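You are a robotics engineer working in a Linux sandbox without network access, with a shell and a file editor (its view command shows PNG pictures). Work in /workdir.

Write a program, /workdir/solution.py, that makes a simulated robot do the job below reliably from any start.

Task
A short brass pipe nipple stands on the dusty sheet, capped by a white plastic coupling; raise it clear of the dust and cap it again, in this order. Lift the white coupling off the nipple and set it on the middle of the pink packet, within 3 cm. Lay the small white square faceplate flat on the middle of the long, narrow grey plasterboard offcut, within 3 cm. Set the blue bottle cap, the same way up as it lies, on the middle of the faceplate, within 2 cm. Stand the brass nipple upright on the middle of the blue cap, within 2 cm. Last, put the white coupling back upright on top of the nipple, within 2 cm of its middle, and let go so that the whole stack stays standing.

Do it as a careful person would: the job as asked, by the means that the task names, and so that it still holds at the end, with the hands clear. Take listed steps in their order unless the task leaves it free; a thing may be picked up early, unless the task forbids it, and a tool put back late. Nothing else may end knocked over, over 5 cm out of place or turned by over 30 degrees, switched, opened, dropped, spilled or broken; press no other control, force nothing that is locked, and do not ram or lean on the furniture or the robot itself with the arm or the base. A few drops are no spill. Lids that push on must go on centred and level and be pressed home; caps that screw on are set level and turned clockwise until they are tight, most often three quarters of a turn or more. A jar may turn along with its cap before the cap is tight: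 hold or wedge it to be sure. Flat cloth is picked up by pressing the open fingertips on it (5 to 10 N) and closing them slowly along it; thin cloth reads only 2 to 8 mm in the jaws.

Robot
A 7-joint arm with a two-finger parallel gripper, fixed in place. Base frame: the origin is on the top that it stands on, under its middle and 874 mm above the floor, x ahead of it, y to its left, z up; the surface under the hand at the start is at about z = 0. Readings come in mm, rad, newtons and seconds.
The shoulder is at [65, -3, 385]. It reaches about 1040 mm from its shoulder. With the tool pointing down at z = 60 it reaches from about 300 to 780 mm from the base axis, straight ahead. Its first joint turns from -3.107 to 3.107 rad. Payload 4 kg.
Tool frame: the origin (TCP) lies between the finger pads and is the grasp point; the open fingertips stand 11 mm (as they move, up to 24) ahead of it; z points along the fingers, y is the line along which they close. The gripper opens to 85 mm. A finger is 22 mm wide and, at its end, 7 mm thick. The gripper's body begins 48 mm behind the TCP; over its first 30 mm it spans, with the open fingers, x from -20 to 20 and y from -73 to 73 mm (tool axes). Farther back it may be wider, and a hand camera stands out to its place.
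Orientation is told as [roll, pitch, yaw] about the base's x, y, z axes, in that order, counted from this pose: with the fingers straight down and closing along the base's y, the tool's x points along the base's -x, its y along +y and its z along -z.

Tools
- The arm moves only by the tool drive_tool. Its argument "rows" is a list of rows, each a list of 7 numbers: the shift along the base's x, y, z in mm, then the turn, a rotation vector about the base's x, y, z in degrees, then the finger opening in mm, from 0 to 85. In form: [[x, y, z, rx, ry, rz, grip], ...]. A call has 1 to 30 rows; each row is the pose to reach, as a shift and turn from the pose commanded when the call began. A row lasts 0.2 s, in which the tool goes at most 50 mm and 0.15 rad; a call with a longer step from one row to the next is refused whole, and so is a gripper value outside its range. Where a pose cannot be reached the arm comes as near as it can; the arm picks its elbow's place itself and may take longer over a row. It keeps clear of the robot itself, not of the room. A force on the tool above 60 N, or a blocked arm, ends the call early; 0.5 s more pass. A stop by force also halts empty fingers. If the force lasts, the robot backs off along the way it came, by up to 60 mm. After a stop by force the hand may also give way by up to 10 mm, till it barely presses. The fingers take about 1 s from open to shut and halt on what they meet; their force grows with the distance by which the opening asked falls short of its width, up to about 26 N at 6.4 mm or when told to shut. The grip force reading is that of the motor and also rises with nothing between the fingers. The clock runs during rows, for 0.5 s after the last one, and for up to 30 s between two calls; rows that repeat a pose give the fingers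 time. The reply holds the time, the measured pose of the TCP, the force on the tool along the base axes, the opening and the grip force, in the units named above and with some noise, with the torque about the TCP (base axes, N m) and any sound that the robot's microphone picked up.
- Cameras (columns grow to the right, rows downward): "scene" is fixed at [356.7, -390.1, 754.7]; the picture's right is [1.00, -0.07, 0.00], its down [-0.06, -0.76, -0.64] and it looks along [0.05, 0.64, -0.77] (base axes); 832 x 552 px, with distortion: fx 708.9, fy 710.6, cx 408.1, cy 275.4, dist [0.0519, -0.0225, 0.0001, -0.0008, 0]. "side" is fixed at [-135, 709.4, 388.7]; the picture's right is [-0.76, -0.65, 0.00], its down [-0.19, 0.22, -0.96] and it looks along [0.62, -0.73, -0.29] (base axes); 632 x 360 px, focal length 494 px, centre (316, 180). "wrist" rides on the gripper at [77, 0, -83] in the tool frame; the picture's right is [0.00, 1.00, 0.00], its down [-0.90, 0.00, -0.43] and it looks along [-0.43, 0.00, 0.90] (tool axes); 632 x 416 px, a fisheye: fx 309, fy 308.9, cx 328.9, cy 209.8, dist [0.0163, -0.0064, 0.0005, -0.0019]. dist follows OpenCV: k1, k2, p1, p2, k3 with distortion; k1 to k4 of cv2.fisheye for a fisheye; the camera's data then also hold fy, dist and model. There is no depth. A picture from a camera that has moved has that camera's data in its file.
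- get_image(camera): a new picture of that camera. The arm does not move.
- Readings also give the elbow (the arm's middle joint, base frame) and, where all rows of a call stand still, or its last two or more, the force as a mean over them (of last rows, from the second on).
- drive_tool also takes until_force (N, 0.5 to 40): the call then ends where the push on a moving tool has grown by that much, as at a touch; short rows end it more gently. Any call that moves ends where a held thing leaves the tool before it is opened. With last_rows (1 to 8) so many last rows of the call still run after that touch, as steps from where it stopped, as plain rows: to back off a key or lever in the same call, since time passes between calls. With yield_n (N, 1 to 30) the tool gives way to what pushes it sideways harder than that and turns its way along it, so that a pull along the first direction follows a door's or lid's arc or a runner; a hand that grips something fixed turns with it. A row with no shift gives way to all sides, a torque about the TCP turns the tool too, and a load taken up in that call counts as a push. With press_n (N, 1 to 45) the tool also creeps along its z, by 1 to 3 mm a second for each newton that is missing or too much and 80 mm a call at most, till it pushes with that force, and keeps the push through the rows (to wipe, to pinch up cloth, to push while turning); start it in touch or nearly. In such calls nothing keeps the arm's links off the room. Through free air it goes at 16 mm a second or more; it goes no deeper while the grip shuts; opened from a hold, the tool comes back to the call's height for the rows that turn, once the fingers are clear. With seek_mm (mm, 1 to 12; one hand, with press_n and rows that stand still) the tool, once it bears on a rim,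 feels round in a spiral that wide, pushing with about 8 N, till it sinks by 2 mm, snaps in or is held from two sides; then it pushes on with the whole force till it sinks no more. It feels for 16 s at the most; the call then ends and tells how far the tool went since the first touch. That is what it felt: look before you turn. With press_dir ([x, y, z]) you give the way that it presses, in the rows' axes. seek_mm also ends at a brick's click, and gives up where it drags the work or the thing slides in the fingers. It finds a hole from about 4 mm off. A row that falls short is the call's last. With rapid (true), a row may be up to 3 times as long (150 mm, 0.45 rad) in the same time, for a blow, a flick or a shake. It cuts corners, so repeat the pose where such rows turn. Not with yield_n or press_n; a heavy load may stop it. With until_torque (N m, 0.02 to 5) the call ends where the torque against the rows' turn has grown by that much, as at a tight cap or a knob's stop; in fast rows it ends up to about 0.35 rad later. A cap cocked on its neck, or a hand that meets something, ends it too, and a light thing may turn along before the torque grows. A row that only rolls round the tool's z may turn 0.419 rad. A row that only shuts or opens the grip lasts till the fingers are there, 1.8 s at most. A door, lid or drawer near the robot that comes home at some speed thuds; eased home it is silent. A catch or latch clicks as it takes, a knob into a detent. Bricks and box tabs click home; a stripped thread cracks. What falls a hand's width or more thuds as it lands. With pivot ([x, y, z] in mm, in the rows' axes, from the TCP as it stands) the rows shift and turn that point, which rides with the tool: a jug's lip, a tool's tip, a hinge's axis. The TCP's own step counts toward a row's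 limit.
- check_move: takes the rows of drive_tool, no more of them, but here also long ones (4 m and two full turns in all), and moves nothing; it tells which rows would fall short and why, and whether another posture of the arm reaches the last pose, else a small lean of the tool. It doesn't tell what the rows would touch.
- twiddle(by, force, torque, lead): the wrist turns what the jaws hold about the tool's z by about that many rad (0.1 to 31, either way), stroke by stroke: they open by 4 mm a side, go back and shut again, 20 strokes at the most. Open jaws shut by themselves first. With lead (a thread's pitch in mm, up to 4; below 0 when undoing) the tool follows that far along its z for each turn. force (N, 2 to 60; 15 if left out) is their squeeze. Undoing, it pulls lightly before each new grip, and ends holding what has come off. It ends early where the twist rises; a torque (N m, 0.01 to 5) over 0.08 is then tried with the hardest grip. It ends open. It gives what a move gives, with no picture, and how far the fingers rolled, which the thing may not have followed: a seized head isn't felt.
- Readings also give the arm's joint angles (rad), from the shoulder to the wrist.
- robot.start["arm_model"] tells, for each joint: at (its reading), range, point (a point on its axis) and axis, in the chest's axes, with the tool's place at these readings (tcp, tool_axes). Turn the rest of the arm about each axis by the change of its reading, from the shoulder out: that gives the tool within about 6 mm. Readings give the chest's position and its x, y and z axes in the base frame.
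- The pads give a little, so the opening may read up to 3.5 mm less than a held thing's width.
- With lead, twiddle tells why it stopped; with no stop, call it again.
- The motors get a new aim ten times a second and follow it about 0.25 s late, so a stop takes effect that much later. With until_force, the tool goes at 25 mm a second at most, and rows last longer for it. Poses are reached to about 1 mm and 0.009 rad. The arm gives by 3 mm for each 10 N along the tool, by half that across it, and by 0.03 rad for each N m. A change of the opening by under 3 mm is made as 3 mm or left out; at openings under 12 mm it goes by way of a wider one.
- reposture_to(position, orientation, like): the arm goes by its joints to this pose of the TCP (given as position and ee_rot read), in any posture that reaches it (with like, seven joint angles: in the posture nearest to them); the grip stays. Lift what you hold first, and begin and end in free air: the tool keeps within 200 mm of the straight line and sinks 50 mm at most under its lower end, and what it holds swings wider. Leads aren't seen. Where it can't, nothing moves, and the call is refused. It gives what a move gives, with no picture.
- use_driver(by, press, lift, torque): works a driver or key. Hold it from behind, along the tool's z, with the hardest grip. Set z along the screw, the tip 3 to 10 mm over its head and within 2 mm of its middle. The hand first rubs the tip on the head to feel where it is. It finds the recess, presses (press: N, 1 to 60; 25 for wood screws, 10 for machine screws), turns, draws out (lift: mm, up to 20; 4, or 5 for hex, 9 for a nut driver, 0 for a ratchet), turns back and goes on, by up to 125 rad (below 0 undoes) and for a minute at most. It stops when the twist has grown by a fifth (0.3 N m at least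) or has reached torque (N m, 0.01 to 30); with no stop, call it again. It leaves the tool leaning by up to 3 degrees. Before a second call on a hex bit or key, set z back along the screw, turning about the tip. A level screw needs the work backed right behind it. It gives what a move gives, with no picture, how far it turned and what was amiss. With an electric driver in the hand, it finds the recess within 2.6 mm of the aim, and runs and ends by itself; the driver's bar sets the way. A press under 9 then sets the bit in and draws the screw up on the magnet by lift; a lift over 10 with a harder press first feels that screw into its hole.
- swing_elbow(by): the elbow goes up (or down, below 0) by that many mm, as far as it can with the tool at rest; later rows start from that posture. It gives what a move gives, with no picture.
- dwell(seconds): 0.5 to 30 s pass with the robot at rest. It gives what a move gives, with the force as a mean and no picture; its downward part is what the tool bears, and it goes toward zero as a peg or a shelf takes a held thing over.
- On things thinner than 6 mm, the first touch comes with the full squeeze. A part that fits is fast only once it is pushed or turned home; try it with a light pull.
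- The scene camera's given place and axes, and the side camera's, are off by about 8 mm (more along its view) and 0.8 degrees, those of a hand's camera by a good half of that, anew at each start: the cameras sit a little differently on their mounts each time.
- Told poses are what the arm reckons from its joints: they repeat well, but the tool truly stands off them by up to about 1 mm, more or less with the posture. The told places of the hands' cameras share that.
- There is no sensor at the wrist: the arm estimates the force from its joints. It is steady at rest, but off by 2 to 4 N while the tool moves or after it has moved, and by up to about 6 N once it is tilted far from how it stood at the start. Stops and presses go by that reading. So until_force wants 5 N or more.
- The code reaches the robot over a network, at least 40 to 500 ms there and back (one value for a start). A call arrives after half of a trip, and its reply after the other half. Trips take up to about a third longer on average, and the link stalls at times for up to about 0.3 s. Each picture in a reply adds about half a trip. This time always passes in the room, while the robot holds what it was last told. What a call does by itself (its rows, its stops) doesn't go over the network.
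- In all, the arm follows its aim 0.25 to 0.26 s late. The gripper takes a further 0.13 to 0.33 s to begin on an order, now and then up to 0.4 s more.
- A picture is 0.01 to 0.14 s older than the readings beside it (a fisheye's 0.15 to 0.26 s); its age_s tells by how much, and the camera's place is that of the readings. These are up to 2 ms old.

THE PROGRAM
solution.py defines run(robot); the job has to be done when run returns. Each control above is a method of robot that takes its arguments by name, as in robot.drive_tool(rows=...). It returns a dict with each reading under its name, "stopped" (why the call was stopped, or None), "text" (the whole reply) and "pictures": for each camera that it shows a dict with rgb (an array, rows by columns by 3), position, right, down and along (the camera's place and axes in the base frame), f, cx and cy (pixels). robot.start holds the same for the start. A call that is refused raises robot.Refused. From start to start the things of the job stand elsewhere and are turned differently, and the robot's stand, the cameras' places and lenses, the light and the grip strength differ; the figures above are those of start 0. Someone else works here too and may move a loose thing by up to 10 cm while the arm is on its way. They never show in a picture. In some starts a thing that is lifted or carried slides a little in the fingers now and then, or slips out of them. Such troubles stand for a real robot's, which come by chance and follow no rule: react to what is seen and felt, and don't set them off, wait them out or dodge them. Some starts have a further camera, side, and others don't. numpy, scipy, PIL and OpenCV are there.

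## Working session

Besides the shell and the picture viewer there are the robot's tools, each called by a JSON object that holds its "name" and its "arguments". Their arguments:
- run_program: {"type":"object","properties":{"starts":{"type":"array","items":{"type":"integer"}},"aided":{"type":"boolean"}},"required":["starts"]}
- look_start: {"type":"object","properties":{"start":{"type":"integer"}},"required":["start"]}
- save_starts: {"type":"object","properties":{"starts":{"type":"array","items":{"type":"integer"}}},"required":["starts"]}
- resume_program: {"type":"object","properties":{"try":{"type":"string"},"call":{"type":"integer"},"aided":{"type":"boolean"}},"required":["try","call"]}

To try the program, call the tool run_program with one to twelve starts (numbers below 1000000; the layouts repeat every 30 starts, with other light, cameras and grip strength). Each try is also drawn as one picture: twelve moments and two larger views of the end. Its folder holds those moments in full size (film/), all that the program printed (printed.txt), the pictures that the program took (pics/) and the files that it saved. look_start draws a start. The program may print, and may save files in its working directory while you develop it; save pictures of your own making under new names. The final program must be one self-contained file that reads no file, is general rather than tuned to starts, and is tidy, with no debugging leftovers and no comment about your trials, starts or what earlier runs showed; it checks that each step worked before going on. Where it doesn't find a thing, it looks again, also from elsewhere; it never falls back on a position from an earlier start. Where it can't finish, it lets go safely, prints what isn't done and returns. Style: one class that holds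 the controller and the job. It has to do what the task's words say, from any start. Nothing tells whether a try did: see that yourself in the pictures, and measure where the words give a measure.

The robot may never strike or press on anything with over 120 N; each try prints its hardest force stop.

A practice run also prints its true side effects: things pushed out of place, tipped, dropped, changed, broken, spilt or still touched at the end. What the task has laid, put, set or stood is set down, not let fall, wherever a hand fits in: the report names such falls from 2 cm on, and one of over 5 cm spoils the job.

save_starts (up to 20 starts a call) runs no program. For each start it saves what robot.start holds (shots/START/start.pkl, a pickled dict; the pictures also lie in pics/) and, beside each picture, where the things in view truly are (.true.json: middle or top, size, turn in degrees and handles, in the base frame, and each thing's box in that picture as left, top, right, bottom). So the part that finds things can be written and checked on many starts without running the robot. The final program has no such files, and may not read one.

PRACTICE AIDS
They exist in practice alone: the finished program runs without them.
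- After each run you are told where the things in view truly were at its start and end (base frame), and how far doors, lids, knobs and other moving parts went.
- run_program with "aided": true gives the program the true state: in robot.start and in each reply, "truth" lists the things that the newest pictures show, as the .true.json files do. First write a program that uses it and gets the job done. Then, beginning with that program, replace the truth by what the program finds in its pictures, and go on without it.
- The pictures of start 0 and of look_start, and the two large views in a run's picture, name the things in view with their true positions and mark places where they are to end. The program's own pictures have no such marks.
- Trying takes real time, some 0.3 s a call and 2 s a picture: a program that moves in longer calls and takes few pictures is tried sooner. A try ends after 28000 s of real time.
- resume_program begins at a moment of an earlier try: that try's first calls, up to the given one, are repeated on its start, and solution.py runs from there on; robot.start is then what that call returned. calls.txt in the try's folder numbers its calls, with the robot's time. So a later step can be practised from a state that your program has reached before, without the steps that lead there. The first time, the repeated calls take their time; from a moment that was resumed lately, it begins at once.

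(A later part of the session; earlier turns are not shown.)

```bash
cd /workdir && sed -n 1,420p dev/main.py
```

```text
"""Uncap a brass nipple, stack offcut, faceplate, bottle cap and nipple, and cap it again.

Everything is found with the hand camera, by fitting each thing's outline to the picture's edges.
Poses are 4x4 matrices in the base frame (mm). A thing's frame lies at its middle with z up. The
hand's frame lies at the TCP with z up the fingers, y along their closing and the camera at -x.
"""
from itertools import combinations, product
from types import SimpleNamespace as Record

import cv2
import numpy as np
from scipy.ndimage import map_coordinates
from scipy.optimize import least_squares
from scipy.spatial.transform import Rotation


# ---------------------------------------------------------------------------------- geometry

def pose(position=(0, 0, 0), yaw=0.0, pitch=0.0, roll=0.0):
    """A pose from a position and angles in degrees."""
    matrix = np.eye(4)
    matrix[:3, :3] = Rotation.from_euler("xyz", [roll, pitch, yaw], degrees=True).as_matrix()
    matrix[:3, 3] = position
    return matrix


def nudged(matrix, change):
    """The pose shifted by change[:3] and turned on the spot by change[3:] (degrees)."""
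    result = shifted(matrix, change[:3])
    result[:3, :3] = cv2.Rodrigues(np.radians(change[3:]))[0] @ matrix[:3, :3]
    return result


def shifted(matrix, shift):
    result = matrix.copy()
    result[:3, 3] += shift
    return result


def placed(matrix, points):
    return np.asarray(points) @ matrix[:3, :3].T + matrix[:3, 3]


def yaw_of(matrix):
    """Heading in degrees, taken from the y axis, which a pitch leaves level."""
    return np.degrees(np.arctan2(-matrix[0, 1], matrix[1, 1]))


def tilt_of(matrix):
    return np.degrees(np.arccos(np.clip(matrix[2, 2], -1, 1)))


def apart(first, second):
    """Level distance between two poses."""
    return np.linalg.norm(first[:2, 3] - second[:2, 3])


def wrapped(angle, period=360.0):
    return (angle + period / 2) % period - period / 2


def ramp(values, low, high):
    return np.clip((values - low) / (high - low), 0, 1)


def ring(radius, z, corners=48):
    angle = np.arange(corners) * 2 * np.pi / corners
    return np.column_stack([radius * np.cos(angle), radius * np.sin(angle), np.full(corners, z)])


def prism(radius, half_height, corners=48):
    return np.vstack([ring(radius, -half_height, corners), ring(radius, half_height, corners)])


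def oblong(half_x, half_y, z, rounding=0.0):
    points = placed(pose(yaw=11.25), ring(rounding, z, 16))
    signs = np.repeat([[1, 1], [-1, 1], [-1, -1], [1, -1]], 4, axis=0)
    points[:, :2] += signs * [half_x - rounding, half_y - rounding]
    return points


def block(xs, ys, zs):
    return np.array(list(product(xs, ys, zs)), float)


def fingertip(opening):
    """How far the fingertips stand ahead of the TCP; they swing on 57 mm links."""
    return np.sqrt(57.15 ** 2 - (opening / 2 - 5.6) ** 2) - 32.7


def gripper_parts(opening):
    """Convex pieces that enclose the fingers and the palm, in the hand's frame."""
    inner, tip = opening / 2, -fingertip(opening)
    side = [block((-11, 11), (inner, inner + 7.5), (tip, tip + 38)),
            np.vstack([block((-11, 11), (inner + 7, inner + 11), (tip + 6,)),
                       block((-14, 14), (inner + 6, inner + 22), (tip + 44,))]),
            np.vstack([block((-18, 18), (inner + 3, inner + 30), (tip + 40,)),
                       block((-20, 20), (10, min(73, inner + 58)), (62,))])]
    return side + [part * [1, -1, 1] for part in side] + [block((-20, 20), (-45, 45), (50, 78))]


def wireframe(parts):
    """Points along all lines between the corners of each piece."""
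    return np.vstack([np.linspace(a, b, int(np.linalg.norm(b - a) / 10) + 2)
                      for part in parts for a, b in combinations(part, 2)])


# ---------------------------------------------------------------------------------- the job

# half: half sizes of the upright thing. seat: height over its middle at which it bears another.
# symmetry: turn in degrees after which it looks the same (0: round). bore: radius of its hole.
# width: what the jaws read on it. lip: how far over its foot the fingertips hold it.
SHAPES = {
    "coupling": Record(colour="pale", half=(16, 16, 19), seat=19, symmetry=0, bore=12.05,
                       width=32, lip=4, parts=[prism(15.9, 19), prism(16.7, 2.9)]),
    "nipple": Record(colour="brass", half=(13, 13, 20), seat=5, symmetry=60, bore=7.2,
                     width=26, lip=3, parts=[prism(10.45, 19.8), prism(14.7, 5.3, 6)]),
    "cap": Record(colour="blue", half=(20, 20, 9), seat=9, symmetry=0, bore=None, width=40, lip=1.5,
                  parts=[np.vstack([ring(20.15, -9), ring(20.15, 7), ring(18.9, 9)])]),
    "faceplate": Record(colour="pale", half=(41, 41, 4.5), seat=4.5, symmetry=90, bore=None,
                        width=82, lip=0,
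                        parts=[np.vstack([oblong(41.1, 41.1, -3.2, 3.5), oblong(40.9, 40.9, 2.1, 3.5)])]),
    "offcut": Record(colour="pale", half=(80, 35, 6.25), seat=6.25, symmetry=180, bore=None,
                     parts=[oblong(80, 35.1, 5.2)]),
    "packet": Record(colour="pink", half=(75, 30, 10), seat=10, symmetry=180, bore=None,
                     parts=[np.vstack([oblong(75.2, 28.7, -0.7), oblong(55, 23, 6.5)])]),
}
# What goes on what, and how near the middle the program wants it (mm).
UNCAP = ("coupling", "packet", 15)
STACK = [("faceplate", "offcut", 15), ("cap", "faceplate", 12), ("nipple", "cap", 9),
         ("coupling", "nipple", 5)]

WRIST_PARTS = [block((-100, -55), (-22, 22), (62, 110)), block((-40, 55), (-42, 42), (80, 140)),
               block((-85, 48), (-48, 48), (140, 200))]
UP = np.array([0.0, 0.0, 1.0])
SLIDE, SLIDE_AND_RISE, TUMBLE = np.eye(6)[[0, 1, 5]], np.eye(6)[[0, 1, 2, 5]], np.eye(6)
EDGE_CHANNELS = {"pale": (0.15, 0.25, 0.6), "pink": (1.0, -2.0, 1.0), "blue": (-1.3, 0.0, 1.0),
                 "brass": (1.3, 0.0, -1.3), "bore": (-1.0, -1.0, 0.0)}
SURE, FAIR = 0.8, 0.62      # outline scores: no need to search on; good enough to act on
MAP_CELL, MAP_SIZE = 4.0, 600
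CLUTTER_HEIGHT = 28.0       # assumed for whatever is neither sheet nor a thing of the job
CARRY_GAP = 16.0            # things are carried low, so that a slip does no harm
TOUCH = 6.5                 # newtons
MAX_MOVES = 18


def foot_of(name, where):
    return placed(where, (0, 0, -SHAPES[name].half[2]))


def seat_of(name, where):
    return placed(where, (0, 0, SHAPES[name].seat))


def solid(name, where):
    return [placed(where, part) for part in SHAPES[name].parts]


def box_of(name):
    return block(*[(-half, half) for half in SHAPES[name].half])


def top_of(name, where):
    return placed(where, box_of(name))[:, 2].max()


# ---------------------------------------------------------------------------------- pictures

def read_colours(rgb):
    """The picture relative to the brown sheet's colour, and each pixel's likeness to each class."""
    smooth = cv2.GaussianBlur(rgb.astype(np.float32), (0, 0), 0.7) + 8
    logs = np.log(cv2.GaussianBlur(smooth, (0, 0), 0.8))
    red, blue = logs[..., 0] - logs[..., 1], logs[..., 2] - logs[..., 1]
    brown = (red - blue > 0.17) & (red - blue < 0.55) & (red > 0.03) & (blue < -0.04)
    sheet = np.median(logs[brown] if brown.any() else logs.reshape(-1, 3), axis=0)
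    logs = logs - sheet
    red, blue, light = logs[..., 0] - logs[..., 1], logs[..., 2] - logs[..., 1], logs[..., 1]
    return smooth / np.exp(sheet), {
        "pale": ramp(blue - red, 0.08, 0.16) * ramp(blue - red, 0.55, 0.4)
        * ramp(red + blue, 0.3, 0.15) * ramp(light, -0.15, 0.1),
        "pink": ramp(red + blue, 0.2, 0.35) * ramp(red, -0.02, 0.06),
        "blue": ramp(blue - red, 0.4, 0.55),
        "brass": ramp(red - blue, 0.15, 0.35),
        "sheet": ramp(np.hypot(red, blue), 0.16, 0.1) * ramp(light, 0.42, 0.3)}


def project(lens, camera, points):
    """Pixels (column, row) of points, for a camera at that pose."""
    x, y, z = np.moveaxis((points - camera[:3, 3]) @ camera[:3, :3], -1, 0)
    k = lens.get("dist", np.zeros(5))
    radius = np.maximum(np.hypot(x, y), 1e-9)
    angle = np.minimum(np.arctan2(radius, z), 1.5)
    if lens.get("model") == "fisheye":
        s = angle ** 2
        gain = angle * (1 + s * (k[0] + s * (k[1] + s * (k[2] + s * k[3])))) / radius
    else:
        s = np.minimum(np.tan(angle) ** 2, 2)
        gain = np.tan(angle) * (1 + s * (k[0] + s * (k[1] + s * k[4]))) / radius
    return np.stack([lens["cx"] + lens["f"] * gain * x,
                     lens["cy"] + lens.get("fy", lens["f"]) * gain * y], axis=-1)


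def silhouette(view, corners):
    """Points, some 2.5 pixels apart, round the outline of a convex piece."""
    rays = corners - view.camera[:3, 3]
    ahead = rays.mean(axis=0) / np.linalg.norm(rays.mean(axis=0))
    across = np.linalg.svd(ahead[None])[2][1:]
    flat = view.lens["f"] * (rays @ across.T) / np.maximum(rays @ ahead, 1)[:, None]
    order = cv2.convexHull(flat.astype(np.float32), returnPoints=False)[:, 0]
    order = np.append(order, order[0])
    length = np.append(0, np.cumsum(np.linalg.norm(np.diff(flat[order], axis=0), axis=1)))
    steps = np.linspace(0, length[-1], int(np.clip(length[-1] / 2.5, 24, 240)), endpoint=False)
    return np.column_stack([np.interp(steps, length, corners[order, axis]) for axis in range(3)])


def covered(view, parts, margin=0):
    """Mask of the pixels that these convex pieces cover."""
    mask = np.zeros(view.rgb.shape[:2], np.uint8)
    for part in parts:
        if (part.mean(axis=0) - view.camera[:3, 3]) @ view.camera[:3, 2] > 0:
            pixels = project(view.lens, view.camera, silhouette(view, part))
            cv2.fillPoly(mask, [np.round(pixels * 8).astype(np.int32)], 1, shift=3)
    return cv2.dilate(mask, np.ones((2 * margin + 1,) * 2, np.uint8))


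def sample(image, pixels, outside=0.0, order=1):
    return map_coordinates(image, [pixels[..., 1], pixels[..., 0]], order=order, cval=outside)


def visible_outline(view, name, where, hidden):
    """The visible stretches of a thing's outline and of the rim of its bore, and their share."""
    shape = SHAPES[name]
    loops = [(silhouette(view, part), shape.colour) for part in solid(name, where)]
    outlines = [project(view.lens, view.camera, loop).astype(np.float32) for loop, _ in loops]
    eye = placed(np.linalg.inv(where), view.camera[:3, 3])
    if shape.bore and abs(eye[2]) - shape.half[2] > 0.4 * np.hypot(eye[0], eye[1]):
        loops.append((placed(where, ring(shape.bore, np.sign(eye[2]) * shape.half[2])), "bore"))
    stretches, total = [], 0
    for index, (loop, colour) in enumerate(loops):
        pixels = project(view.lens, view.camera, loop)
        tangents = np.roll(pixels, -1, axis=0) - np.roll(pixels, 1, axis=0)
        normals = tangents[:, ::-1] * [1, -1] / (np.linalg.norm(tangents, axis=1)[:, None] + 1e-9)
        normals *= np.sign(np.sum(normals * (pixels - pixels.mean(axis=0))))
        free = np.ones(len(loop), bool)
        for other, outline in enumerate(outlines):
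            if other != index and colour != "bore":
                free &= [cv2.pointPolygonTest(outline, tuple(pixel), False) < 0 for pixel in pixels]
        total += free.sum()
        free &= sample(hidden, pixels, outside=1, order=0) == 0
        stretches.append((loop[free], pixels[free], normals[free], colour))
    return stretches, sum(len(stretch[0]) for stretch in stretches) / max(total, 1)


def match_edges(view, name, where, hidden, reach):
    """Pair a thing's outline with the picture's edges within reach pixels, weighted by contrast."""
    stretches, visible = visible_outline(view, name, where, hidden)
    offsets = np.arange(-reach - 1, reach + 1.01, 0.5)
    nearness = np.exp(-0.5 * (offsets[2:-2] / (0.8 * reach)) ** 2)
    found = []
    for points, pixels, normals, colour in stretches:
        lines = pixels[:, None] + offsets[:, None] * normals[:, None]
        profiles = sample(view.channels[colour], lines, outside=np.nan)
        falls = np.nan_to_num(profiles[:, :-2] - profiles[:, 2:])
        if colour == "pale":  # in the shade a white thing may be darker than what is behind it
            falls = np.maximum(falls, -0.4 * falls)
        falls[sample(hidden, lines[:, 1:-1], outside=1, order=0) > 0] = 0
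        peaks = (falls[:, 1:-1] >= falls[:, :-2]) & (falls[:, 1:-1] > falls[:, 2:])
        best = 1 + np.argmax(np.where(peaks, falls[:, 1:-1] * nearness, -1), axis=1)
        rows = np.arange(len(best))
        before, peak, after = (falls[rows, best + step] for step in (-1, 0, 1))
        fine = np.clip(0.5 * (after - before) / np.maximum(2 * peak - before - after, 1e-6), -1, 1)
        edges = pixels + (offsets[best + 1] + 0.5 * fine)[:, None] * normals
        found.append((points, normals, edges, ramp(peak, 0.025, 0.08) * peaks[rows, best - 1]))
    points, normals, edges, weights = (np.concatenate(column) for column in zip(*found))
    return Record(points=placed(np.linalg.inv(where), points), normals=normals, edges=edges,
                  weights=weights, visible=visible)


def misfit(lens, camera, where, match):
    """Signed distances in pixels from the matched edges to the outline."""
    pixels = project(lens, camera, placed(where, match.points))
    return np.sum((pixels - match.edges) * match.normals, axis=1)


def fit(view, name, where, hidden, freedom, reaches=(10, 6, 4, 2.5, 2.5)):
    """Refine a pose by the edges, along the six-vectors of freedom only, and score it (0 to 1)."""
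    for reach in reaches:
        match = match_edges(view, name, where, hidden, reach)
        if match.weights.sum() < 10:
            return Record(pose=where, score=0.0, match=match)
        errors = misfit(view.lens, view.camera, where, match)
        slopes = np.column_stack([misfit(view.lens, view.camera, nudged(where, 0.1 * way), match)
                                  - errors for way in freedom]) / 0.1
        change = np.zeros(len(freedom))
        for scale in (1.0, 0.5, 0.25, 0.2):
            weights = match.weights / (1 + ((errors + slopes @ change) / (scale * reach)) ** 2)
            normal = slopes.T @ (weights[:, None] * slopes) + 0.3 * np.eye(len(freedom))
            change = -np.linalg.solve(normal, slopes.T @ (weights * errors))
        where = nudged(where, change @ freedom)
    match = match_edges(view, name, where, hidden, 2.5)
    inside = (covered(view, solid(name, where)) > 0) & (hidden == 0)
    if match.weights.sum() < 10 or not inside.any():
        return Record(pose=where, score=0.0, match=match)
    errors = np.abs(misfit(view.lens, view.camera, where, match))
    support = np.mean(match.weights * ramp(errors, 2.0, 0.5))
    colour = view.colours[SHAPES[name].colour][inside].mean()
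    return Record(pose=where, score=support * ramp(colour, 0.15, 0.5), match=match)


def best_of(results):
    return max(results, key=lambda result: result.score, default=Record(score=0.0))


def candidates(view, name, hidden, centre, span):
    """Likely poses of a thing: where its footprint best matches its colour, seen from above."""
    shape = SHAPES[name]
    angular = shape.symmetry > 60
    cell = 3.0 if angular else 2.0
    axis = np.arange(-span, span + cell, cell)
    x, y = np.meshgrid(centre[0] + axis, centre[1] + axis)
    pixels = project(view.lens, view.camera, np.dstack([x, y, np.full_like(x, centre[2])]))
    evidence = (2 * view.colours[shape.colour] - 1) * (hidden == 0)
    plan = cv2.remap(evidence.astype(np.float32), pixels.astype(np.float32), None, cv2.INTER_LINEAR)
    size = int(np.hypot(*shape.half[:2]) / cell) + 7
    u, v = np.meshgrid(*[np.arange(-size, size + 1) * cell] * 2)
    yaws = np.arange(0, shape.symmetry, 7.5) if angular else [0.0]
    scores = []
    for yaw in np.radians(yaws):
        along, across = u * np.cos(yaw) + v * np.sin(yaw), v * np.cos(yaw) - u * np.sin(yaw)
        beyond = (np.maximum(abs(along) - shape.half[0], abs(across) - shape.half[1]) if angular
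                  else np.hypot(u, v) - shape.half[0] - 3)
        core, rim = beyond < -2, (beyond > 2) & (beyond < 11)
        kernel = (core / core.sum() - rim / rim.sum()) / 2
        scores.append(cv2.filter2D(plan, -1, kernel, borderType=cv2.BORDER_CONSTANT))
    score, turn = np.max(scores, axis=0), np.argmax(scores, axis=0)
    poses = []
    while len(poses) < 5 and score.max() > 0.25:
        at = np.unravel_index(np.argmax(score), score.shape)
        poses.append(pose((x[at], y[at], centre[2]), yaws[turn[at]]))
        score[np.hypot(x - x[at], y - y[at]) < 0.8 * shape.half[1]] = 0
    return poses


def cells(points):
    """Index of the height map's cell (row, column) under each point."""
    index = np.clip(np.round(points[..., :2] / MAP_CELL).astype(int) + MAP_SIZE // 2, 0, MAP_SIZE - 1)
    return index[..., 1], index[..., 0]


def widened(heights, margin):
    size = 2 * int(round(margin / MAP_CELL)) + 1
    return cv2.dilate(heights, cv2.getStructuringElement(cv2.MORPH_ELLIPSE, (size, size)))


def gap(points, heights):
    """The least height of the points over the height map."""
    return np.min(points[..., 2] - heights[cells(points)], axis=-1)


# ---------------------------------------------------------------------------------- the robot

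class Stacker:
    """Controller and job. A RuntimeError is a mishap to recover from; a LookupError ends the job."""

    def __init__(self, robot):
        self.robot = robot
        self.reading = robot.start
        self.grip = 85.0
        self.things = {}            # name -> pose, as last seen
        self.last_seen = {}         # name -> position, kept when a thing goes missing
        self.set_down = set()       # (name, base) pairs that the hand has set down and checked
        self.held = None            # name of the thing in the fingers
        self.in_hand = None         # its pose in the hand's frame
        self.clutter = np.zeros((MAP_SIZE, MAP_SIZE), np.float32)
        self.calibrated = False

        self.told_mount = np.linalg.inv(self.hand) @ self.told_camera(robot.start["pictures"]["wrist"])
        self.mount = self.told_mount
        joints = np.array(robot.start["arm_model"]["point"]) + robot.start["chest position"]
        self.shoulder = np.append(joints[0, :2], joints[1, 2])
        self.reach = np.linalg.norm(joints[3] - joints[1]) + np.linalg.norm(joints[5] - joints[3])
        self.wrist = placed(np.linalg.inv(self.hand), joints[5])

    # ------------------------------------------------------------------ moving

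    @property
    def hand(self):
        roll, pitch, yaw = np.degrees(self.reading["ee_rot"])
        return pose(self.reading["position"], yaw, pitch, roll)

    def azimuth(self, position):
        return np.degrees(np.arctan2(position[1] - self.shoulder[1], position[0] - self.shoulder[0]))

    def twist(self, hand):
        """Turn of the hand in degrees from the middle of the last joint's range."""
        return wrapped(yaw_of(hand) - self.azimuth(hand[:3, 3]) + 180)

    def stretch(self, hand):
        """How much of the arm's reach is left over at that pose, in mm."""
        return self.reach - np.linalg.norm(placed(hand, self.wrist) - self.shoulder)

    def awkwardness(self, hand):
        """A cost that grows toward the ends of the wrist's turn and of the arm's reach."""
        twist = abs(self.twist(hand))
        spare = min(self.stretch(hand), self.stretch(shifted(hand, 90 * UP)))
        return (0.02 * twist + 0.5 * max(twist - 105, 0) + 0.2 * max(25 - spare, 0)
                + 1000 * (spare < 4 or twist > 160))

    def drive(self, rows, **options):
        """Run rows (shift and turn); tell whether a touch ended them; raise on any other stop."""
        rows = [[float(value) for value in row] + [float(self.grip)] for row in rows]
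        self.reading = self.robot.drive_tool(rows=rows, **options)
        stopped = self.reading["stopped"] or ""
        if self.held and ("left the tool" in stopped or not self.holding()):
            name, self.held = self.held, None
            self.last_seen[name] = (self.hand @ self.in_hand)[:3, 3]
            raise RuntimeError(f"the {name} slipped out of the fingers")
        if stopped and not (options and "as much as was asked" in stopped):
            raise RuntimeError(f"the arm was stopped: {stopped}")
        return bool(stopped)
```

```bash
cd /workdir && sed -n 420,760p dev/main.py
```

```text
        return bool(stopped)

    def holding(self):
        return self.reading["opening"] > self.grip + 1.2 and self.reading["grasp_force"] > 5

    def shift(self, vector, step=10.0, **options):
        """Move straight by a vector, step mm a row, without turning."""
        count = int(np.clip(np.ceil(np.linalg.norm(vector) / step), 1, 29))
        shares = np.minimum(np.arange(1, count + 2) / count, 1)
        return self.drive([[*(share * np.asarray(vector)), 0, 0, 0] for share in shares], **options)

    def set_grip(self, opening):
        self.grip = opening
        self.drive([[0] * 6] * 3)

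    def coordinates(self, hand):
        """Position, yaw, pitch and roll, with the yaw counted the way the last joint can turn."""
        roll, pitch, _ = Rotation.from_matrix(hand[:3, :3]).as_euler("xyz", degrees=True)
        yaw = self.azimuth(hand[:3, 3]) - 180 + self.twist(hand)
        return np.array([*hand[:3, 3], yaw, pitch, roll])

    def present_coordinates(self):
        """The hand's coordinates now, with the yaw on the side to which the wrist is wound."""
        now, joints = self.coordinates(self.hand), np.degrees(self.reading["joint angles"])
        if abs(self.twist(self.hand)) > 135:
            wound = self.azimuth(now) - 180 + joints[6]
            now[3] = wound + wrapped(now[3] - wound)
        return now

    def follow(self, path):
        """Follow a path of coordinates smoothly, gently if a thing is held."""
        steps = np.abs(np.diff(path, axis=0))
        pace = np.maximum(np.linalg.norm(steps[:, :3], axis=1) / (20 if self.held else 40),
                          np.linalg.norm(steps[:, 3:], axis=1) / 7.5)
        clock = np.append(0, np.cumsum(pace + 1e-6))
        ease = np.minimum(np.arange(1, int(np.ceil(clock[-1])) + 4) / 3, 1)
        ticks = np.cumsum(np.minimum(ease, ease[::-1]))
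        ticks *= clock[-1] / ticks[-1]
        stations = np.column_stack([np.interp(ticks, clock, column) for column in path.T])
        poses = [pose(station[:3], *station[3:]) for station in stations]
        for part in np.array_split(np.arange(len(poses)), -(-len(poses) // 23)):
            start = self.hand
            rows = [[*(poses[i][:3, 3] - start[:3, 3]), *Rotation.from_matrix(
                poses[i][:3, :3] @ start[:3, :3].T).as_rotvec(degrees=True)] for i in part]
            self.drive(rows + rows[-1:] * (2 if part[-1] == len(poses) - 1 else 0))
            if np.linalg.norm(self.hand[:3, 3] - poses[part[-1]][:3, 3]) > 6 or "out of reach" in self.reading["text"]:
                raise RuntimeError("the arm fell short of its path")

    def go(self, hand):
        """Move straight to a pose of the hand."""
        self.follow(np.array([self.present_coordinates(), self.coordinates(hand)]))

    def settle(self, hand, point, tolerance):
        """Correct in small steps till that point of the hand is over where the pose would put it."""
        for _ in range(10):
            error = placed(hand, point) - placed(self.hand, point)
            if np.linalg.norm(error[:2]) < tolerance and abs(error[2]) < 1.2:
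                return
            self.shift(0.6 * error)

    # ------------------------------------------------------------------ keeping clear

    def heights(self, without=None):
        """Map of how high things stand over the sheet."""
        heights = self.clutter.copy()
        for name, where in self.things.items():
            if name != without:
                rows, columns = cells(np.vstack(solid(name, where)))
                footprint = np.zeros_like(heights)
                hull = cv2.convexHull(np.column_stack([columns, rows]).astype(np.int32))
                cv2.fillConvexPoly(footprint, hull, float(top_of(name, where)))
                heights = np.maximum(heights, footprint)
        return heights

    def body(self, opening):
        """Points all over the hand and what it holds, in the hand's frame."""
        parts = gripper_parts(opening) + WRIST_PARTS
        return wireframe(parts + ([placed(self.in_hand, box_of(self.held))] if self.held else []))

    def cheapest(self, hands, costs, opening, without=None):
        """Of some poses of the hand, the one that is best clear of things and easiest on the arm."""
        heights, body = self.heights(without), self.body(opening)
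        near, wide = widened(heights, 4), widened(heights, 16)
        totals = [cost + self.awkwardness(hand) + 3 * max(-gap(placed(hand, body), near) - 2, 0)
                  + 0.4 * max(-gap(placed(hand, body), wide) - 2, 0) for hand, cost in zip(hands, costs)]
        if min(totals) >= 1000:
            raise LookupError("the place is out of the arm's reach")
        return hands[int(np.argmin(totals))]

    def travel(self, goal, heights=None):
        """Go to a pose clear of everything: empty over the top, loaded low and round tall things."""
        heights = widened(self.heights() if heights is None else heights, 12)
        body, margin = self.body(self.reading["opening"]), CARRY_GAP if self.held else 25.0
        start, end = self.present_coordinates(), self.coordinates(goal)
        line = end[:2] - start[:2]
        aside = np.array([-line[1], line[0]]) / max(np.linalg.norm(line), 60)
        share = np.linspace(0, 1, int(max(np.linalg.norm(line) / 8, abs(end - start)[3:].max() / 6)) + 3)
        routes = []
        for detour, bend in product((0, -45, 45, -90, 90, -135, 135), (0.5, 0.25, 0.75)):
            path = start + share[:, None] * (end - start)
            path[:, :2] += detour * np.interp(share, (0, bend, 1), (0, 1, 0))[:, None] * aside
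            level = [pose((*point[:2], 0), *point[3:]) for point in path]
            needed = np.array([margin - gap(placed(hand, body), heights) for hand in level])
            run = np.append(0, np.cumsum(np.linalg.norm(np.diff(path[:, :2], axis=0), axis=1)))
            floor = np.zeros_like(share) if self.held else path[:, 2].copy()
            floor[[0, -1]] = start[2], end[2]
            slack = 0.8 * np.maximum(abs(run[:, None] - run) - 10, 0)
            path[:, 2] = np.max(np.maximum(needed, floor) - slack, axis=1)
            spare = min(self.stretch(shifted(hand, z * UP)) for hand, z in zip(level, path[:, 2]))
            routes.append((0.05 * run[-1] + path[:, 2].mean() + 0.5 * path[:, 2].max()
                           + 50 * max(4 - spare, 0), path))
            if not self.held:
                break
        path = min(routes, key=lambda route: route[0])[1]
        if path[0, 2] > start[2] + 3:
            self.shift((path[0, 2] - start[2]) * UP, 8 if self.held else 25)
        self.follow(np.vstack([self.present_coordinates(), path[1:]]))

    def hover(self, position, z, twist=0.0):
        """Bring the hand over a place to look at it, drawn in as far as the reach demands."""
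        heading = self.azimuth(position)
        hand = pose((*position[:2], z), heading - 180 + twist)
        while self.stretch(hand) < 25:
            hand = shifted(hand, -10 * pose(yaw=heading)[:3, 0])
        self.travel(hand)

    # ------------------------------------------------------------------ seeing

    @staticmethod
    def told_camera(picture):
        camera = pose(picture["position"])
        axes = np.column_stack([picture["right"], picture["down"], picture["along"]])
        camera[:3, :3] = Rotation.from_matrix(axes).as_matrix()
        return camera

    def look(self):
        """A new view from the hand camera."""
        picture = self.robot.get_image(camera="wrist")["pictures"]["wrist"]
        hand = self.told_camera(picture) @ np.linalg.inv(self.told_mount)
        hand[:3, 3] = self.reading["position"]
        rgb, colours = read_colours(picture["rgb"])
        view = Record(lens=picture, hand=hand, camera=hand @ self.mount, rgb=rgb, colours=colours,
                      channels={name: rgb @ np.float32(mix) for name, mix in EDGE_CHANNELS.items()})
        border = cv2.morphologyEx(np.uint8(picture["rgb"].max(axis=2) < 6), cv2.MORPH_OPEN, np.ones((9, 9)))
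        count, labels = cv2.connectedComponents(border)
        corners = labels[[0, 0, -1, -1], [0, -1, 0, -1]]
        border = cv2.dilate(np.uint8(np.isin(labels, corners[corners > 0])), np.ones((9, 9)))
        gripper = [placed(hand, part) for part in gripper_parts(self.reading["opening"])]
        view.blind = border | covered(view, gripper, 3 if self.calibrated else 20)
        return view

    def hidden(self, view, name, where=None):
        """Mask of what may hide a thing: the gripper, what it holds, and things that stand higher."""
        parts = solid(self.held, view.hand @ self.in_hand) if self.held else []
        for other, there in self.things.items():
            if other != name and (where is None or top_of(other, there) > where[2, 3] + 1):
                parts += solid(other, there)
        return view.blind | covered(view, parts, 3)

    def levels(self, name, position):
        """Heights at which a thing's foot could rest near that position."""
        levels = [0.0]
        if name == "coupling":
            levels.append(SHAPES["nipple"].half[2] + SHAPES["nipple"].seat)
        for other, there in self.things.items():
            local = placed(np.linalg.inv(there), position)
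            if other != name and name not in ("offcut", "packet") and np.all(
                    abs(local[:2]) < np.add(SHAPES[other].half[:2], 25)):
                levels.append(seat_of(other, there)[2])
        return levels

    def resting_poses(self, view, name, guess, lying):
        """Ways in which a thing could rest on the line of sight to a guessed pose."""
        shape, eye = SHAPES[name], view.camera[:3, 3]
        for level in self.levels(name, guess[:3, 3]):
            z = level + shape.half[0 if lying else 2]
            position = eye + (guess[:3, 3] - eye) * (z - eye[2]) / (guess[2, 3] - eye[2])
            if lying:
                yield from (pose(position, yaw, 90) @ pose(yaw=30) for yaw in range(0, 180, 30))
            else:
                turns = (0, 20, 40) if shape.symmetry == 60 else (0,)
                yield from (pose(position, yaw_of(guess) + turn) for turn in turns)

    def search(self, view, name):
        """The best fit of a thing anywhere in the view: upright, lying on its side, or aslant."""
        shape = SHAPES[name]
        freedom = SLIDE if self.calibrated else SLIDE_AND_RISE
        centre = view.hand[:3, 3]
        span = min(1.3 * view.camera[2, 3] + 60, 450)
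        everything = pose((0, 0, np.inf))
        guesses = candidates(view, name, self.hidden(view, name, everything), (*centre[:2], shape.half[2]), span)
        results = []
        for lying in (False, True) if shape.bore else (False,):
            for guess in guesses:
                for where in self.resting_poses(view, name, guess, lying):
                    hidden = self.hidden(view, name, where)
                    result = fit(view, name, where, hidden, freedom, (16, 10, 6, 4, 2.5))
                    if result.match.visible > 0.55:
                        results.append(result)
                if best_of(results).score > SURE:
                    return best_of(results)
        best = best_of(results)
        if self.calibrated and best.score > 0.25:
            aslant = fit(view, name, best.pose, self.hidden(view, name, best.pose), TUMBLE,
                         (10, 8, 6, 6, 4, 4, 2.5))
            if aslant.score > max(best.score + 0.12, SURE) and -2 < foot_of(name, aslant.pose)[2] < 45:
                return aslant
        return best

    def spot(self, view, name):
        """Look for a thing in a view, first where it was; note its pose, or that it has gone."""
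        known, result, in_view = self.things.get(name), Record(score=0.0), False
        if known is not None and self.calibrated:
            hidden = self.hidden(view, name, known)
            in_view = visible_outline(view, name, known, hidden)[1] > 0.2
            if in_view:
                result = fit(view, name, known, hidden, SLIDE)
        if result.score < SURE:
            found = self.search(view, name)
            if found.score > (result.score + 0.05 if in_view else 0.7):
                result = found
        if result.score >= FAIR:
            self.note(name, result.pose)
            return result
        if in_view:
            del self.things[name]
        return None

    def note(self, name, where):
        self.things[name], self.last_seen[name] = where, where[:3, 3]

    def outlooks(self):
        """High viewpoints that between them cover the sheet within the arm's reach."""
        for heading, share, twist in ((0, 0.6, 90), (20, 0.6, -90), (25, 0.85, 0), (-10, 0.85, 0),
                                      (55, 0.6, 0), (-40, 0.6, 0)):
            yield self.shoulder + share * self.reach * pose(yaw=heading)[:3, 0], 290, twist

    def find(self, name):
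        """Look for a thing round where it was last seen, from several sides, then everywhere."""
        near = [(self.last_seen[name], z, twist) for z, twist in ((130, 0), (180, 90), (180, -90))
                ] if name in self.last_seen else []
        for viewpoint in near + list(self.outlooks()):
            self.hover(*viewpoint)
            if self.spot(self.look(), name):
                return
        raise LookupError(f"the {name} is nowhere to be seen")

    def map_clutter(self, view):
        """Enter in the clutter map what the view shows that is neither sheet nor a known thing."""
        axis = (np.arange(MAP_SIZE) - MAP_SIZE // 2) * MAP_CELL
        ground = np.dstack([*np.meshgrid(axis, axis), np.full((MAP_SIZE, MAP_SIZE), 5.0)])
        pixels = project(view.lens, view.camera, ground)
        known = [part for name, where in self.things.items() for part in solid(name, where)]
        seen = sample(view.blind | covered(view, known, 8), pixels, outside=1, order=0) == 0
        seen &= np.linalg.norm(ground - view.camera[:3, 3], axis=2) < 1.6 * view.camera[2, 3]
        strange = np.uint8(seen & (sample(view.colours["sheet"], pixels) < 0.5))
        strange = cv2.morphologyEx(strange, cv2.MORPH_CLOSE, np.ones((3, 3)))
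        self.clutter[seen] = CLUTTER_HEIGHT * cv2.morphologyEx(strange, cv2.MORPH_OPEN, np.ones((5, 5)))[seen]

    def survey(self):
        """Find the things, calibrate the camera on them, and map what else lies about."""
        wanted, views = [name for name in SHAPES if name != "nipple"], []
        for viewpoint in self.outlooks():
            self.hover(*viewpoint)
            views.append(self.look())
            for name in reversed(wanted):
                self.spot(views[-1], name)
            if len(views) > 1 and all(name in self.things for name in wanted):
                break
        if "faceplate" not in self.things:
            raise LookupError("the faceplate is nowhere to be seen")
        if not any(self.calibrate(views if first else []) for first in (True, False, False)):
            raise LookupError("the hand camera could not be calibrated")
        self.things.clear()
        for view in views:
            view.camera = view.hand @ self.mount
            for name in reversed(wanted):
                self.spot(view, name)
        if "coupling" in self.things and foot_of("coupling", self.things["coupling"])[2] > 15:
            self.note("nipple", pose((*self.things["coupling"][:2, 3], SHAPES["nipple"].half[2])))
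        for view in views:
            self.map_clutter(view)

    def calibrate(self, views):
        """Find how the camera truly sits on the hand, from flat things seen from all round."""
        views, centre = list(views), self.last_seen["faceplate"]
        side = np.sign(self.twist(self.hand))
        for aside, z, twist in ((0, 135, 90 * side), (0, 135, 0), (0, 135, -90 * side),
                                (60, 105, -45 * side), (-60, 105, -45 * side)):
            self.hover(centre + aside * pose(yaw=self.azimuth(centre) + twist)[:3, 1], z, twist)
            views.append(self.look())
        sightings = []
        for view, name in product(views, ("faceplate", "offcut", "cap")):
            result = self.search(view, name)
            if result.score > 0.7:
                sightings.append(Record(view=view, name=name, pose=result.pose, match=result.match))
        while len(sightings) >= 6:
            mount, errors = self.adjust_mount(sightings)
            if max(errors) < 0.8:
                self.mount, self.calibrated = mount, True
                return True
            del sightings[int(np.argmax(errors))]
        return False

    def adjust_mount(self, sightings):
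        """The camera mount that makes all sightings agree, and each one's error in pixels."""
        first = {sighting.name: sighting.pose for sighting in reversed(sightings)}
        slots = {name: 6 + 3 * index for index, name in enumerate(first)}

        def errors(values):
            mount = nudged(self.told_mount, values[:6])
            for sighting in sightings:
                name, shape = sighting.name, SHAPES[sighting.name]
                x, y, turn = values[slots[name]:slots[name] + 3]
                yaw = yaw_of(sighting.pose)
                if shape.symmetry:
                    yaw += wrapped(yaw_of(first[name]) - yaw, shape.symmetry) + turn
                where = pose((first[name][0, 3] + x, first[name][1, 3] + y, shape.half[2]), yaw)
                yield sighting.match.weights * misfit(
                    sighting.view.lens, sighting.view.hand @ mount, where, sighting.match)

        values = np.zeros(6 + 3 * len(first))
        prior = np.append([0.05] * 3 + [0.5] * 3, np.full(3 * len(first), 0.001))
        for scale in (4.0, 0.5):
            values = least_squares(lambda v: np.concatenate([*errors(v), prior * v]), values,
                                   loss="soft_l1", f_scale=scale, diff_step=None, max_nfev=25).x
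        return nudged(self.told_mount, values[:6]), [np.mean(abs(error)) for error in errors(values)]

    def check_hold(self, view):
        """Measure how the held thing sits in the fingers, where it may have slid or swung."""
        name, axes = self.held, view.hand[:3, :3].T
        sliding = np.hstack([axes, np.zeros((3, 3))])
        swinging = np.vstack([sliding, np.append(np.zeros(3), axes[1])])
        where = view.hand @ self.in_hand
        best = fit(view, name, where, view.blind, sliding)
        if best.score < SURE:
            best = best_of([best] + [fit(view, name, shifted(where, -drop * UP), view.blind, sliding)
                                     for drop in (4, 8, 12, 17, 22)])
        if best.score < SURE:
            swung = best_of(fit(view, name, nudged(start, np.append(np.zeros(3), swing * axes[1])),
                                view.blind, swinging, (10, 8, 6, 4, 4, 2.5))
```

```bash
cd /workdir && sed -n 760,1090p dev/main.py; cat dev/tail.py
```

```text
                                view.blind, swinging, (10, 8, 6, 4, 4, 2.5))
                            for start in (best.pose, shifted(where, -12 * UP)) for swing in (0, -15, 15, -35, 35))
            if swung.score > best.score + 0.1:
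                best = swung
        if best.score < 0.45:
            raise RuntimeError(f"the {name} is not seen in the fingers")
        self.in_hand = np.linalg.inv(view.hand) @ best.pose

    # ------------------------------------------------------------------ picking

    def plan_grasp(self, name, opening, tried):
        """The hand's pose for taking a thing; one on its side is taken aslant, to be stood up."""
        shape, where = SHAPES[name], self.things[name]
        if tilt_of(where) < 45:
            frame, height = where, shape.half[2] - shape.lip
            ways = product(np.arange(0, 360, shape.symmetry or 15), (0, 8, 16, 25))
        else:
            frame = pose(where[:3, 3], np.degrees(np.arctan2(where[1, 2], where[0, 2])))
            height, ways = shape.half[0] - 1.5, product((0, 180), (-35, 55))
        hands, costs = [], []
        for turn, lean in ways:
            depth = (height - 11 * abs(np.sin(np.radians(lean)))) / np.cos(np.radians(lean))
            hand = frame @ pose(yaw=turn, pitch=lean) @ pose((0, 0, fingertip(shape.width) - depth))
            again = sum(abs(wrapped(yaw_of(hand) - yaw, 180)) < 25 for yaw in tried)
            hands.append(hand)
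            costs.append(0.3 * abs(lean) + 12 * again)
        return self.cheapest(hands, costs, opening, without=name)

    def stays(self, name, tolerance):
        """Look again: is the thing still where it was?"""
        before = self.things[name]
        return bool(self.spot(self.look(), name)) and np.linalg.norm(
            self.things[name][:3, 3] - before[:3, 3]) < tolerance

    def reach_for(self, name, tried):
        """Bring the open fingers round a thing, looking at each stage; tell whether they are there."""
        shape = SHAPES[name]
        opening = min(shape.width + 18, 85)
        if name not in self.things:
            self.find(name)
        if self.grip != opening:
            self.set_grip(opening)
        grasp = self.plan_grasp(name, opening, tried)
        up = self.things[name][:3, 2] if tilt_of(self.things[name]) < 45 else UP
        clear = 2 * min(shape.half[2], self.things[name][2, 3]) + 4
        self.travel(shifted(grasp, (clear + 40) * UP))
        if not self.stays(name, 12):
            return False
        grasp = self.plan_grasp(name, opening, tried)
        self.travel(shifted(grasp, (clear + 20) * UP))
        self.go(shifted(grasp, clear * up))
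        relative = np.linalg.inv(self.things[name]) @ grasp
        if not self.stays(name, 3):
            return False
        grasp = self.things[name] @ relative
        tips = (0, 0, -fingertip(opening))
        self.settle(shifted(grasp, clear * up), tips, 0.4 if opening - shape.width < 6 else 1.0)
        if shape.lip == 0:  # a thin thing is taken as deep as can be: feel for what it lies on
            if self.shift(up * ((grasp - self.hand)[:3, 3] @ up - 4), 2, until_force=TOUCH):
                self.shift(0.9 * up)
        else:
            self.shift(up * ((grasp - self.hand)[:3, 3] @ up), 4, until_force=TOUCH)
        if (self.hand - grasp)[:3, 3] @ up > (2.5 if shape.lip == 0 else 5):
            tried.append(yaw_of(grasp))
            return False
        return self.stays(name, 4)

    def pick(self, name):
        """Take a thing and lift it clear."""
        shape, tried = SHAPES[name], []
        for _ in range(8):
            if self.reach_for(name, tried):
                break
            self.rise()
        else:
            raise RuntimeError(f"the fingers did not get round the {name}")
        self.set_grip(shape.width - 9)
        where = self.things.pop(name)
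        if not self.holding() or abs(self.reading["opening"] - shape.width) > 5:
            raise RuntimeError(f"the fingers did not close on the {name} as they should")
        relative = np.linalg.inv(self.hand) @ where
        pitch = wrapped(np.degrees(np.arctan2(relative[0, 2], relative[2, 2])), 180)
        self.held, self.in_hand = name, pose((relative[0, 3], 0, relative[2, 3]), pitch=pitch)
        self.set_down = {pair for pair in self.set_down if pair[0] != name or pair == UNCAP[:2]}
        sleeved = name == "coupling" and "nipple" in self.things and apart(where, self.things["nipple"]) < 12
        self.shift((CARRY_GAP + 15 * sleeved) * UP, 4)
        view = self.look()
        self.check_hold(view)
        if sleeved:
            self.things["nipple"][:2, 3] = where[:2, 3]

    def rise(self):
        """Draw the empty hand straight up till it is over everything near."""
        points = placed(self.hand, self.body(self.reading["opening"]))
        self.shift(max(25 - gap(points, widened(self.heights(), 20)), 10) * UP, 12)

    # ------------------------------------------------------------------ placing

    def plan_release(self, seat, yaws):
        """The hand's pose that stands the held thing upright on a point."""
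        middle = seat + SHAPES[self.held].half[2] * UP
        hands = [pose(middle, yaw) @ np.linalg.inv(self.in_hand) for yaw in yaws]
        costs = [0.01 * abs(self.twist(hand) - self.twist(self.hand)) for hand in hands]
        return self.cheapest(hands, costs, self.reading["opening"] + 10)

    def approach(self, base):
        """Carry the held thing to where the camera sees its base; give the yaw for setting it down."""
        shape = SHAPES[base]
        for _ in range(5):
            if base not in self.things:
                self.find(base)
            where, long = self.things[base], shape.symmetry == 180
            yaws = yaw_of(where) + np.arange(0, 360, 180 if long else 15)
            release = self.plan_release(seat_of(base, where), yaws)
            over = shifted(release, (shape.half[2] - shape.seat + CARRY_GAP + 4) * UP)
            heights = self.heights()
            around = np.zeros_like(heights)  # the base may have been pushed aside since it was seen
            cv2.circle(around, tuple(map(int, cells(where[:3, 3])[::-1])), int(110 / MAP_CELL),
                       float(min(top_of(base, where), 22) - 8), -1)
            self.travel(shifted(over, (0 if long else 35) * pose(yaw=yaw_of(over))[:3, 0]),
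                        np.maximum(heights, around))
            view = self.look()
            self.check_hold(view)
            if self.spot(view, base) and np.linalg.norm((self.things[base] - where)[:3, 3]) < 10:
                return yaw_of(release)
        raise RuntimeError(f"the {base} is not seen steadily")

    def lower(self, seat, distance):
        """Lower the held thing till it touches; tell whether its foot has come to the seat."""
        if distance > 24:
            self.shift((22 - distance) * UP, 3, until_force=TOUCH)
        touched = self.shift(-(min(distance, 24) + 5) * UP, 1, until_force=TOUCH)
        self.check_hold(self.look())
        return touched and abs(foot_of(self.held, self.hand @ self.in_hand)[2] - seat[2]) < 4

    def release(self):
        """Open the fingers, draw back, and see that the thing stands where it was left."""
        name, where = self.held, self.hand @ self.in_hand
        self.held = None
        self.set_grip(min(SHAPES[name].width + 18, 85))
        level = min(self.levels(name, where[:3, 3]), key=lambda z: abs(z - foot_of(name, where)[2]))
        self.note(name, pose((*where[:2, 3], level + SHAPES[name].half[2]), yaw_of(where)))
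        self.shift((2 * SHAPES[name].half[2] + 35) * UP, 8)
        view = self.look()
        if not self.spot(view, name):
            raise RuntimeError(f"the {name} is not seen where it was set down")
        return view

    def place(self, base, tolerance):
        """Set the held thing on the middle of its base; the coupling is slid over the nipple."""
        name, shape = self.held, SHAPES[base]
        sleeve = shape.half[2] - shape.seat
        for bias in ((0, 0), (0, 0), (1, 0), (-1, 0), (0, 1), (0, -1), (2, 0), (-2, 0)):
            yaw = self.approach(base)
            if not self.stands_ready(base):
                raise RuntimeError(f"the {base} is no longer in its place")
            before = self.things[base]
            seat = seat_of(base, before) + placed(pose(yaw=yaw), (*bias, 0))
            self.go(shifted(self.plan_release(seat, [yaw]), (sleeve + 12) * UP))
            view = self.look()
            self.check_hold(view)
            if not sleeve and not (self.spot(view, base) and apart(self.things[base], before) < 5):
                continue
            above = shifted(self.plan_release(seat, [yaw]), (sleeve + 4) * UP)
            self.go(above)
            self.settle(above, foot_of(name, self.in_hand), 0.35 if sleeve else 1.0)
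            if self.lower(seat, sleeve + 4):
                break
            self.shift((seat[2] + sleeve + 12 - foot_of(name, self.hand @ self.in_hand)[2]) * UP, 4)
        else:
            raise RuntimeError(f"the {name} did not come to rest on the {base}")
        view = self.release()
        if not sleeve:
            self.spot(view, base)
        if not self.rests_on(name, base, tolerance):
            raise RuntimeError(f"the {name} does not stand on the middle of the {base}")
        self.set_down.add((name, base))

    def park(self):
        """Stand the held thing on the nearest free patch of the sheet."""
        room = widened(self.heights(), max(SHAPES[self.held].half) + 35)
        here = (self.hand @ self.in_hand)[:3, 3] * [1, 1, 0]
        hands, costs = [], []
        for radius, heading in product(range(0, 241, 30), range(0, 360, 30)):
            spot = here + radius * pose(yaw=heading)[:3, 0]
            if room[cells(spot)] == 0 and np.linalg.norm(spot[:2] - self.shoulder[:2]) > 300:
                for twist in (0, -45, 45, -90, 90):
                    middle = pose(spot + SHAPES[self.held].half[2] * UP, self.azimuth(spot) - 180 + twist)
                    hands.append(middle @ np.linalg.inv(self.in_hand))
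                    costs.append(0.03 * radius)
        if not hands:
            raise LookupError("there is no free patch on the sheet")
        release = self.cheapest(hands, costs, self.reading["opening"] + 10)
        self.travel(shifted(release, CARRY_GAP * UP))
        self.feel_down()
        self.release()

    def feel_down(self):
        """Lower the held thing till it touches whatever is under it."""
        for _ in range(8):
            if self.shift(-40 * UP, 1.5, until_force=TOUCH):
                return

    # ------------------------------------------------------------------ the job

    def rests_on(self, name, base, tolerance):
        if name not in self.things or base not in self.things:
            return False
        offset = foot_of(name, self.things[name]) - seat_of(base, self.things[base])
        return np.hypot(*offset[:2]) < tolerance and abs(offset[2]) < 3.5 and tilt_of(self.things[name]) < 8

    def stands_ready(self, base):
        """Is a thing level and, if it belongs on another, on that one?"""
        return tilt_of(self.things[base]) < 8 and all(
            self.rests_on(*step) for step in STACK if step[0] == base)

    def open_steps(self):
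        """The steps still to do, in their order."""
        steps = [] if UNCAP[:2] in self.set_down else [UNCAP]
        for index, step in enumerate(STACK):
            if step[:2] not in self.set_down or not self.rests_on(*step):
                return steps + STACK[index:]
        return steps

    def uppermost(self, name, sparing=None):
        """The topmost of the things that lie on a thing, or the thing itself if it is bare."""
        there = self.things[name]
        for other, where in self.things.items():
            local = placed(np.linalg.inv(there), where[:3, 3])
            if other not in (name, sparing, "offcut", "packet") and where[2, 3] > there[2, 3] + 5 and np.all(
                    abs(local[:2]) < np.minimum(SHAPES[name].half[:2], 55)):
                return self.uppermost(other)
        return name

    def take_step(self, name, base, tolerance):
        """Do a step, or first what it needs: clear away what is on top, stand up what has fallen."""
        for wanted in (base, name):
            if wanted not in self.things:
                self.find(wanted)
        on_thing, on_base = self.uppermost(name), self.uppermost(base, sparing=name)
        moved = on_thing if on_thing != name else on_base if on_base != base else name
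        self.pick(moved)
        if moved != name or tilt_of(self.in_hand) > 30:
            self.park()
        else:
            self.place(base, tolerance)

    def review(self, position):
        """Look over a place from above and bring what is known of the things there up to date."""
        self.hover(position, 175)
        view = self.look()
        for name in sorted(self.things, key=lambda name: -self.things[name][2, 3]):
            hidden = self.hidden(view, name, self.things[name])
            if visible_outline(view, name, self.things[name], hidden)[1] > 0.45:
                self.spot(view, name)

    def recover(self):
        """After a mishap: put down what is held, draw back, and take stock."""
        if self.held:
            self.park()
        elif self.holding():
            self.set_grip(min(self.reading["opening"] + 18, 85))
        position = self.hand[:3, 3]
        self.shift(50 * UP, 10)
        if abs(self.reading["joint angles"][4]) > 2.4 or abs(self.reading["joint angles"][6]) > 2.9:
            self.unwind()
        self.review(position)

    def unwind(self):
        """Bring the arm back to its plain posture, high over the sheet."""
        self.shift(max(240 - self.hand[2, 3], 1) * UP, 30)
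        heading = self.azimuth(self.hand[:3, 3])
        position = self.shoulder * [1, 1, 0] + placed(pose(yaw=heading), (0.6 * self.reach, 0, 260))
        self.reading = self.robot.reposture_to(
            position=position.tolist(), orientation=[0.0, 0.0, float(np.radians(wrapped(heading - 180)))],
            like=[float(np.radians(heading)), 0.5, 0.0, 1.75, 0.0, 0.9, 0.0])

    def work(self):
        """Take steps till a last look finds the whole stack standing."""
        mishap = False
        for _ in range(MAX_MOVES):
            try:
                if mishap:
                    self.recover()
                mishap = False
                if not self.calibrated:
                    self.survey()
                if self.open_steps():
                    self.take_step(*self.open_steps()[0])
                if not self.open_steps():
                    self.review(self.things["nipple"][:3, 3])
                    if not self.open_steps():
                        return
            except RuntimeError as error:
                print(f"Trying again: {error}.")
                mishap = True

    def let_go(self):
        """Set down whatever is still held, where it is, and take the hand clear."""
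        try:
            if self.held:
                self.feel_down()
            self.held = None
            if self.holding():
                self.set_grip(min(self.reading["opening"] + 18, 85))
            self.shift(max(180 - self.hand[2, 3], 1) * UP, 12)
        except (RuntimeError, self.robot.Refused) as error:
            print(f"While letting go: {error}.")

    def run(self):
        try:
            self.work()
        except (LookupError, self.robot.Refused) as error:
            print(f"Giving up: {error}.")
        if self.open_steps():
            self.let_go()
            print("Not done:", "; ".join(f"{name} on {base}" for name, base, _ in self.open_steps()))
        else:
            print("Done: the stack stands, with the coupling back on the nipple.")


def run(robot):
    Stacker(robot).run()


# ==== development logging ====
import time as _t, pickle as _pk, traceback as _tb, zlib as _z
_N=dict(coupling='white pipe coupling',packet='wall plug packet',faceplate='blank faceplate',offcut='plasterboard offcut',cap='bottle cap',nipple='brass nipple')
def _f(a,n=1): return '['+' '.join(f'{x:.{n}f}' for x in a)+']'
class Dev(Stacker):
    def __init__(s,robot):
        s.out=open('out.txt','w',buffering=1); s.log=[]; s.truth={}; s.t0=_t.time(); super().__init__(robot)
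    def p(s,*a): print(f"{s.reading['clock']:6.1f}",*a,file=s.out)
    def drive(s,rows,**o):
        try: return super().drive(rows,**o)
        finally:
            r=s.reading; ex=[l for l in r['text'].split('\n') if l.startswith(('heard','out of'))]
            s.p('  drive',len(rows),_f(rows[-1]),'->',_f(r['position']),_f(np.degrees(r['ee_rot'])),'F',_f(r['force']),'op',r['opening'],'q',_f(np.array(r['joint angles'])[2:],2),(r['stopped'] or '')[:70],*ex)
    def look(s):
        g=s.robot.get_image; box=[]
        class R:
            def get_image(_,camera): box.append(g(camera=camera)); return box[0]
        rb=s.robot; s.robot=R()
        try: v=super().look()
        finally: s.robot=rb
        s.truth={k:t for k,n in _N.items() for t in box[0].get('truth',[]) if t['name']==n}
        pic=dict(box[0]['pictures']['wrist']); pic.pop('rgb')
        s.log.append(dict(pic=pic,reading={k:s.reading[k] for k in ('position','ee_rot','opening','clock')},truth=s.truth,things={k:w.copy() for k,w in s.things.items()},held=s.held,in_hand=s.in_hand,mount=s.mount,told=s.told_mount,cal=s.calibrated))
        v.n=len(s.log)-1; v.truth=s.truth; s.p(' look',v.n); return v
    def err(s,v,name,w):
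        t=v.truth.get(name); return f"err {_f(w[:3,3]-t['centre'])} ttilt {t['tilt']}" if t else ''
    def spot(s,v,name):
        t=_t.process_time(); r=super().spot(v,name)
        s.p('   spot',v.n,name,*((_f(r.pose[:3,3]),f'yaw {yaw_of(r.pose):.1f} tilt {tilt_of(r.pose):.0f} score {r.score:.2f} vis {r.match.visible:.2f}',s.err(v,name,r.pose)) if r else ('NONE',v.truth.get(name,{}).get('centre'))),f'{_t.process_time()-t:.1f}s'); return r
    def check_hold(s,v):
        super().check_hold(v); r=fit(v,s.held,v.hand@s.in_hand,v.blind,SLIDE,())
        s.p('   hold',v.n,s.held,_f(s.in_hand[:3,3],2),f'tilt {tilt_of(s.in_hand):.1f} score {r.score:.2f}',s.err(v,s.held,v.hand@s.in_hand))
    def adjust_mount(s,si):
        m,e=super().adjust_mount(si); s.p('mount',_f(m[:3,3],2),_f(Rotation.from_matrix(m[:3,:3]@s.told_mount[:3,:3].T).as_rotvec(degrees=True),2),' '.join(f'{x.view.n}{x.name[0]}:{y:.2f}' for x,y in zip(si,e))); return m,e
def _wrap(n):
    def f(s,*a,**k):
        s.p('#',n,*[x for x in a if isinstance(x,(str,float,int))])
        try: r=getattr(Stacker,n)(s,*a,**k)
        except Exception as e: s.p('!',n,repr(e)); raise
        if isinstance(r,(bool,np.bool_)) and not r: s.p('!',n,'False')
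        return r
    setattr(Dev,n,f)
for _n in ('survey','pick','reach_for','place','approach','lower','release','park','find','review','recover','unwind','let_go'): _wrap(_n)
def run(robot):
    d=Dev(robot)
    try: d.run()
    finally: d.p('real',round(_t.time()-d.t0),'cpu',round(_t.process_time())); _pk.dump(d.log,open('log.pkl','wb'))
```

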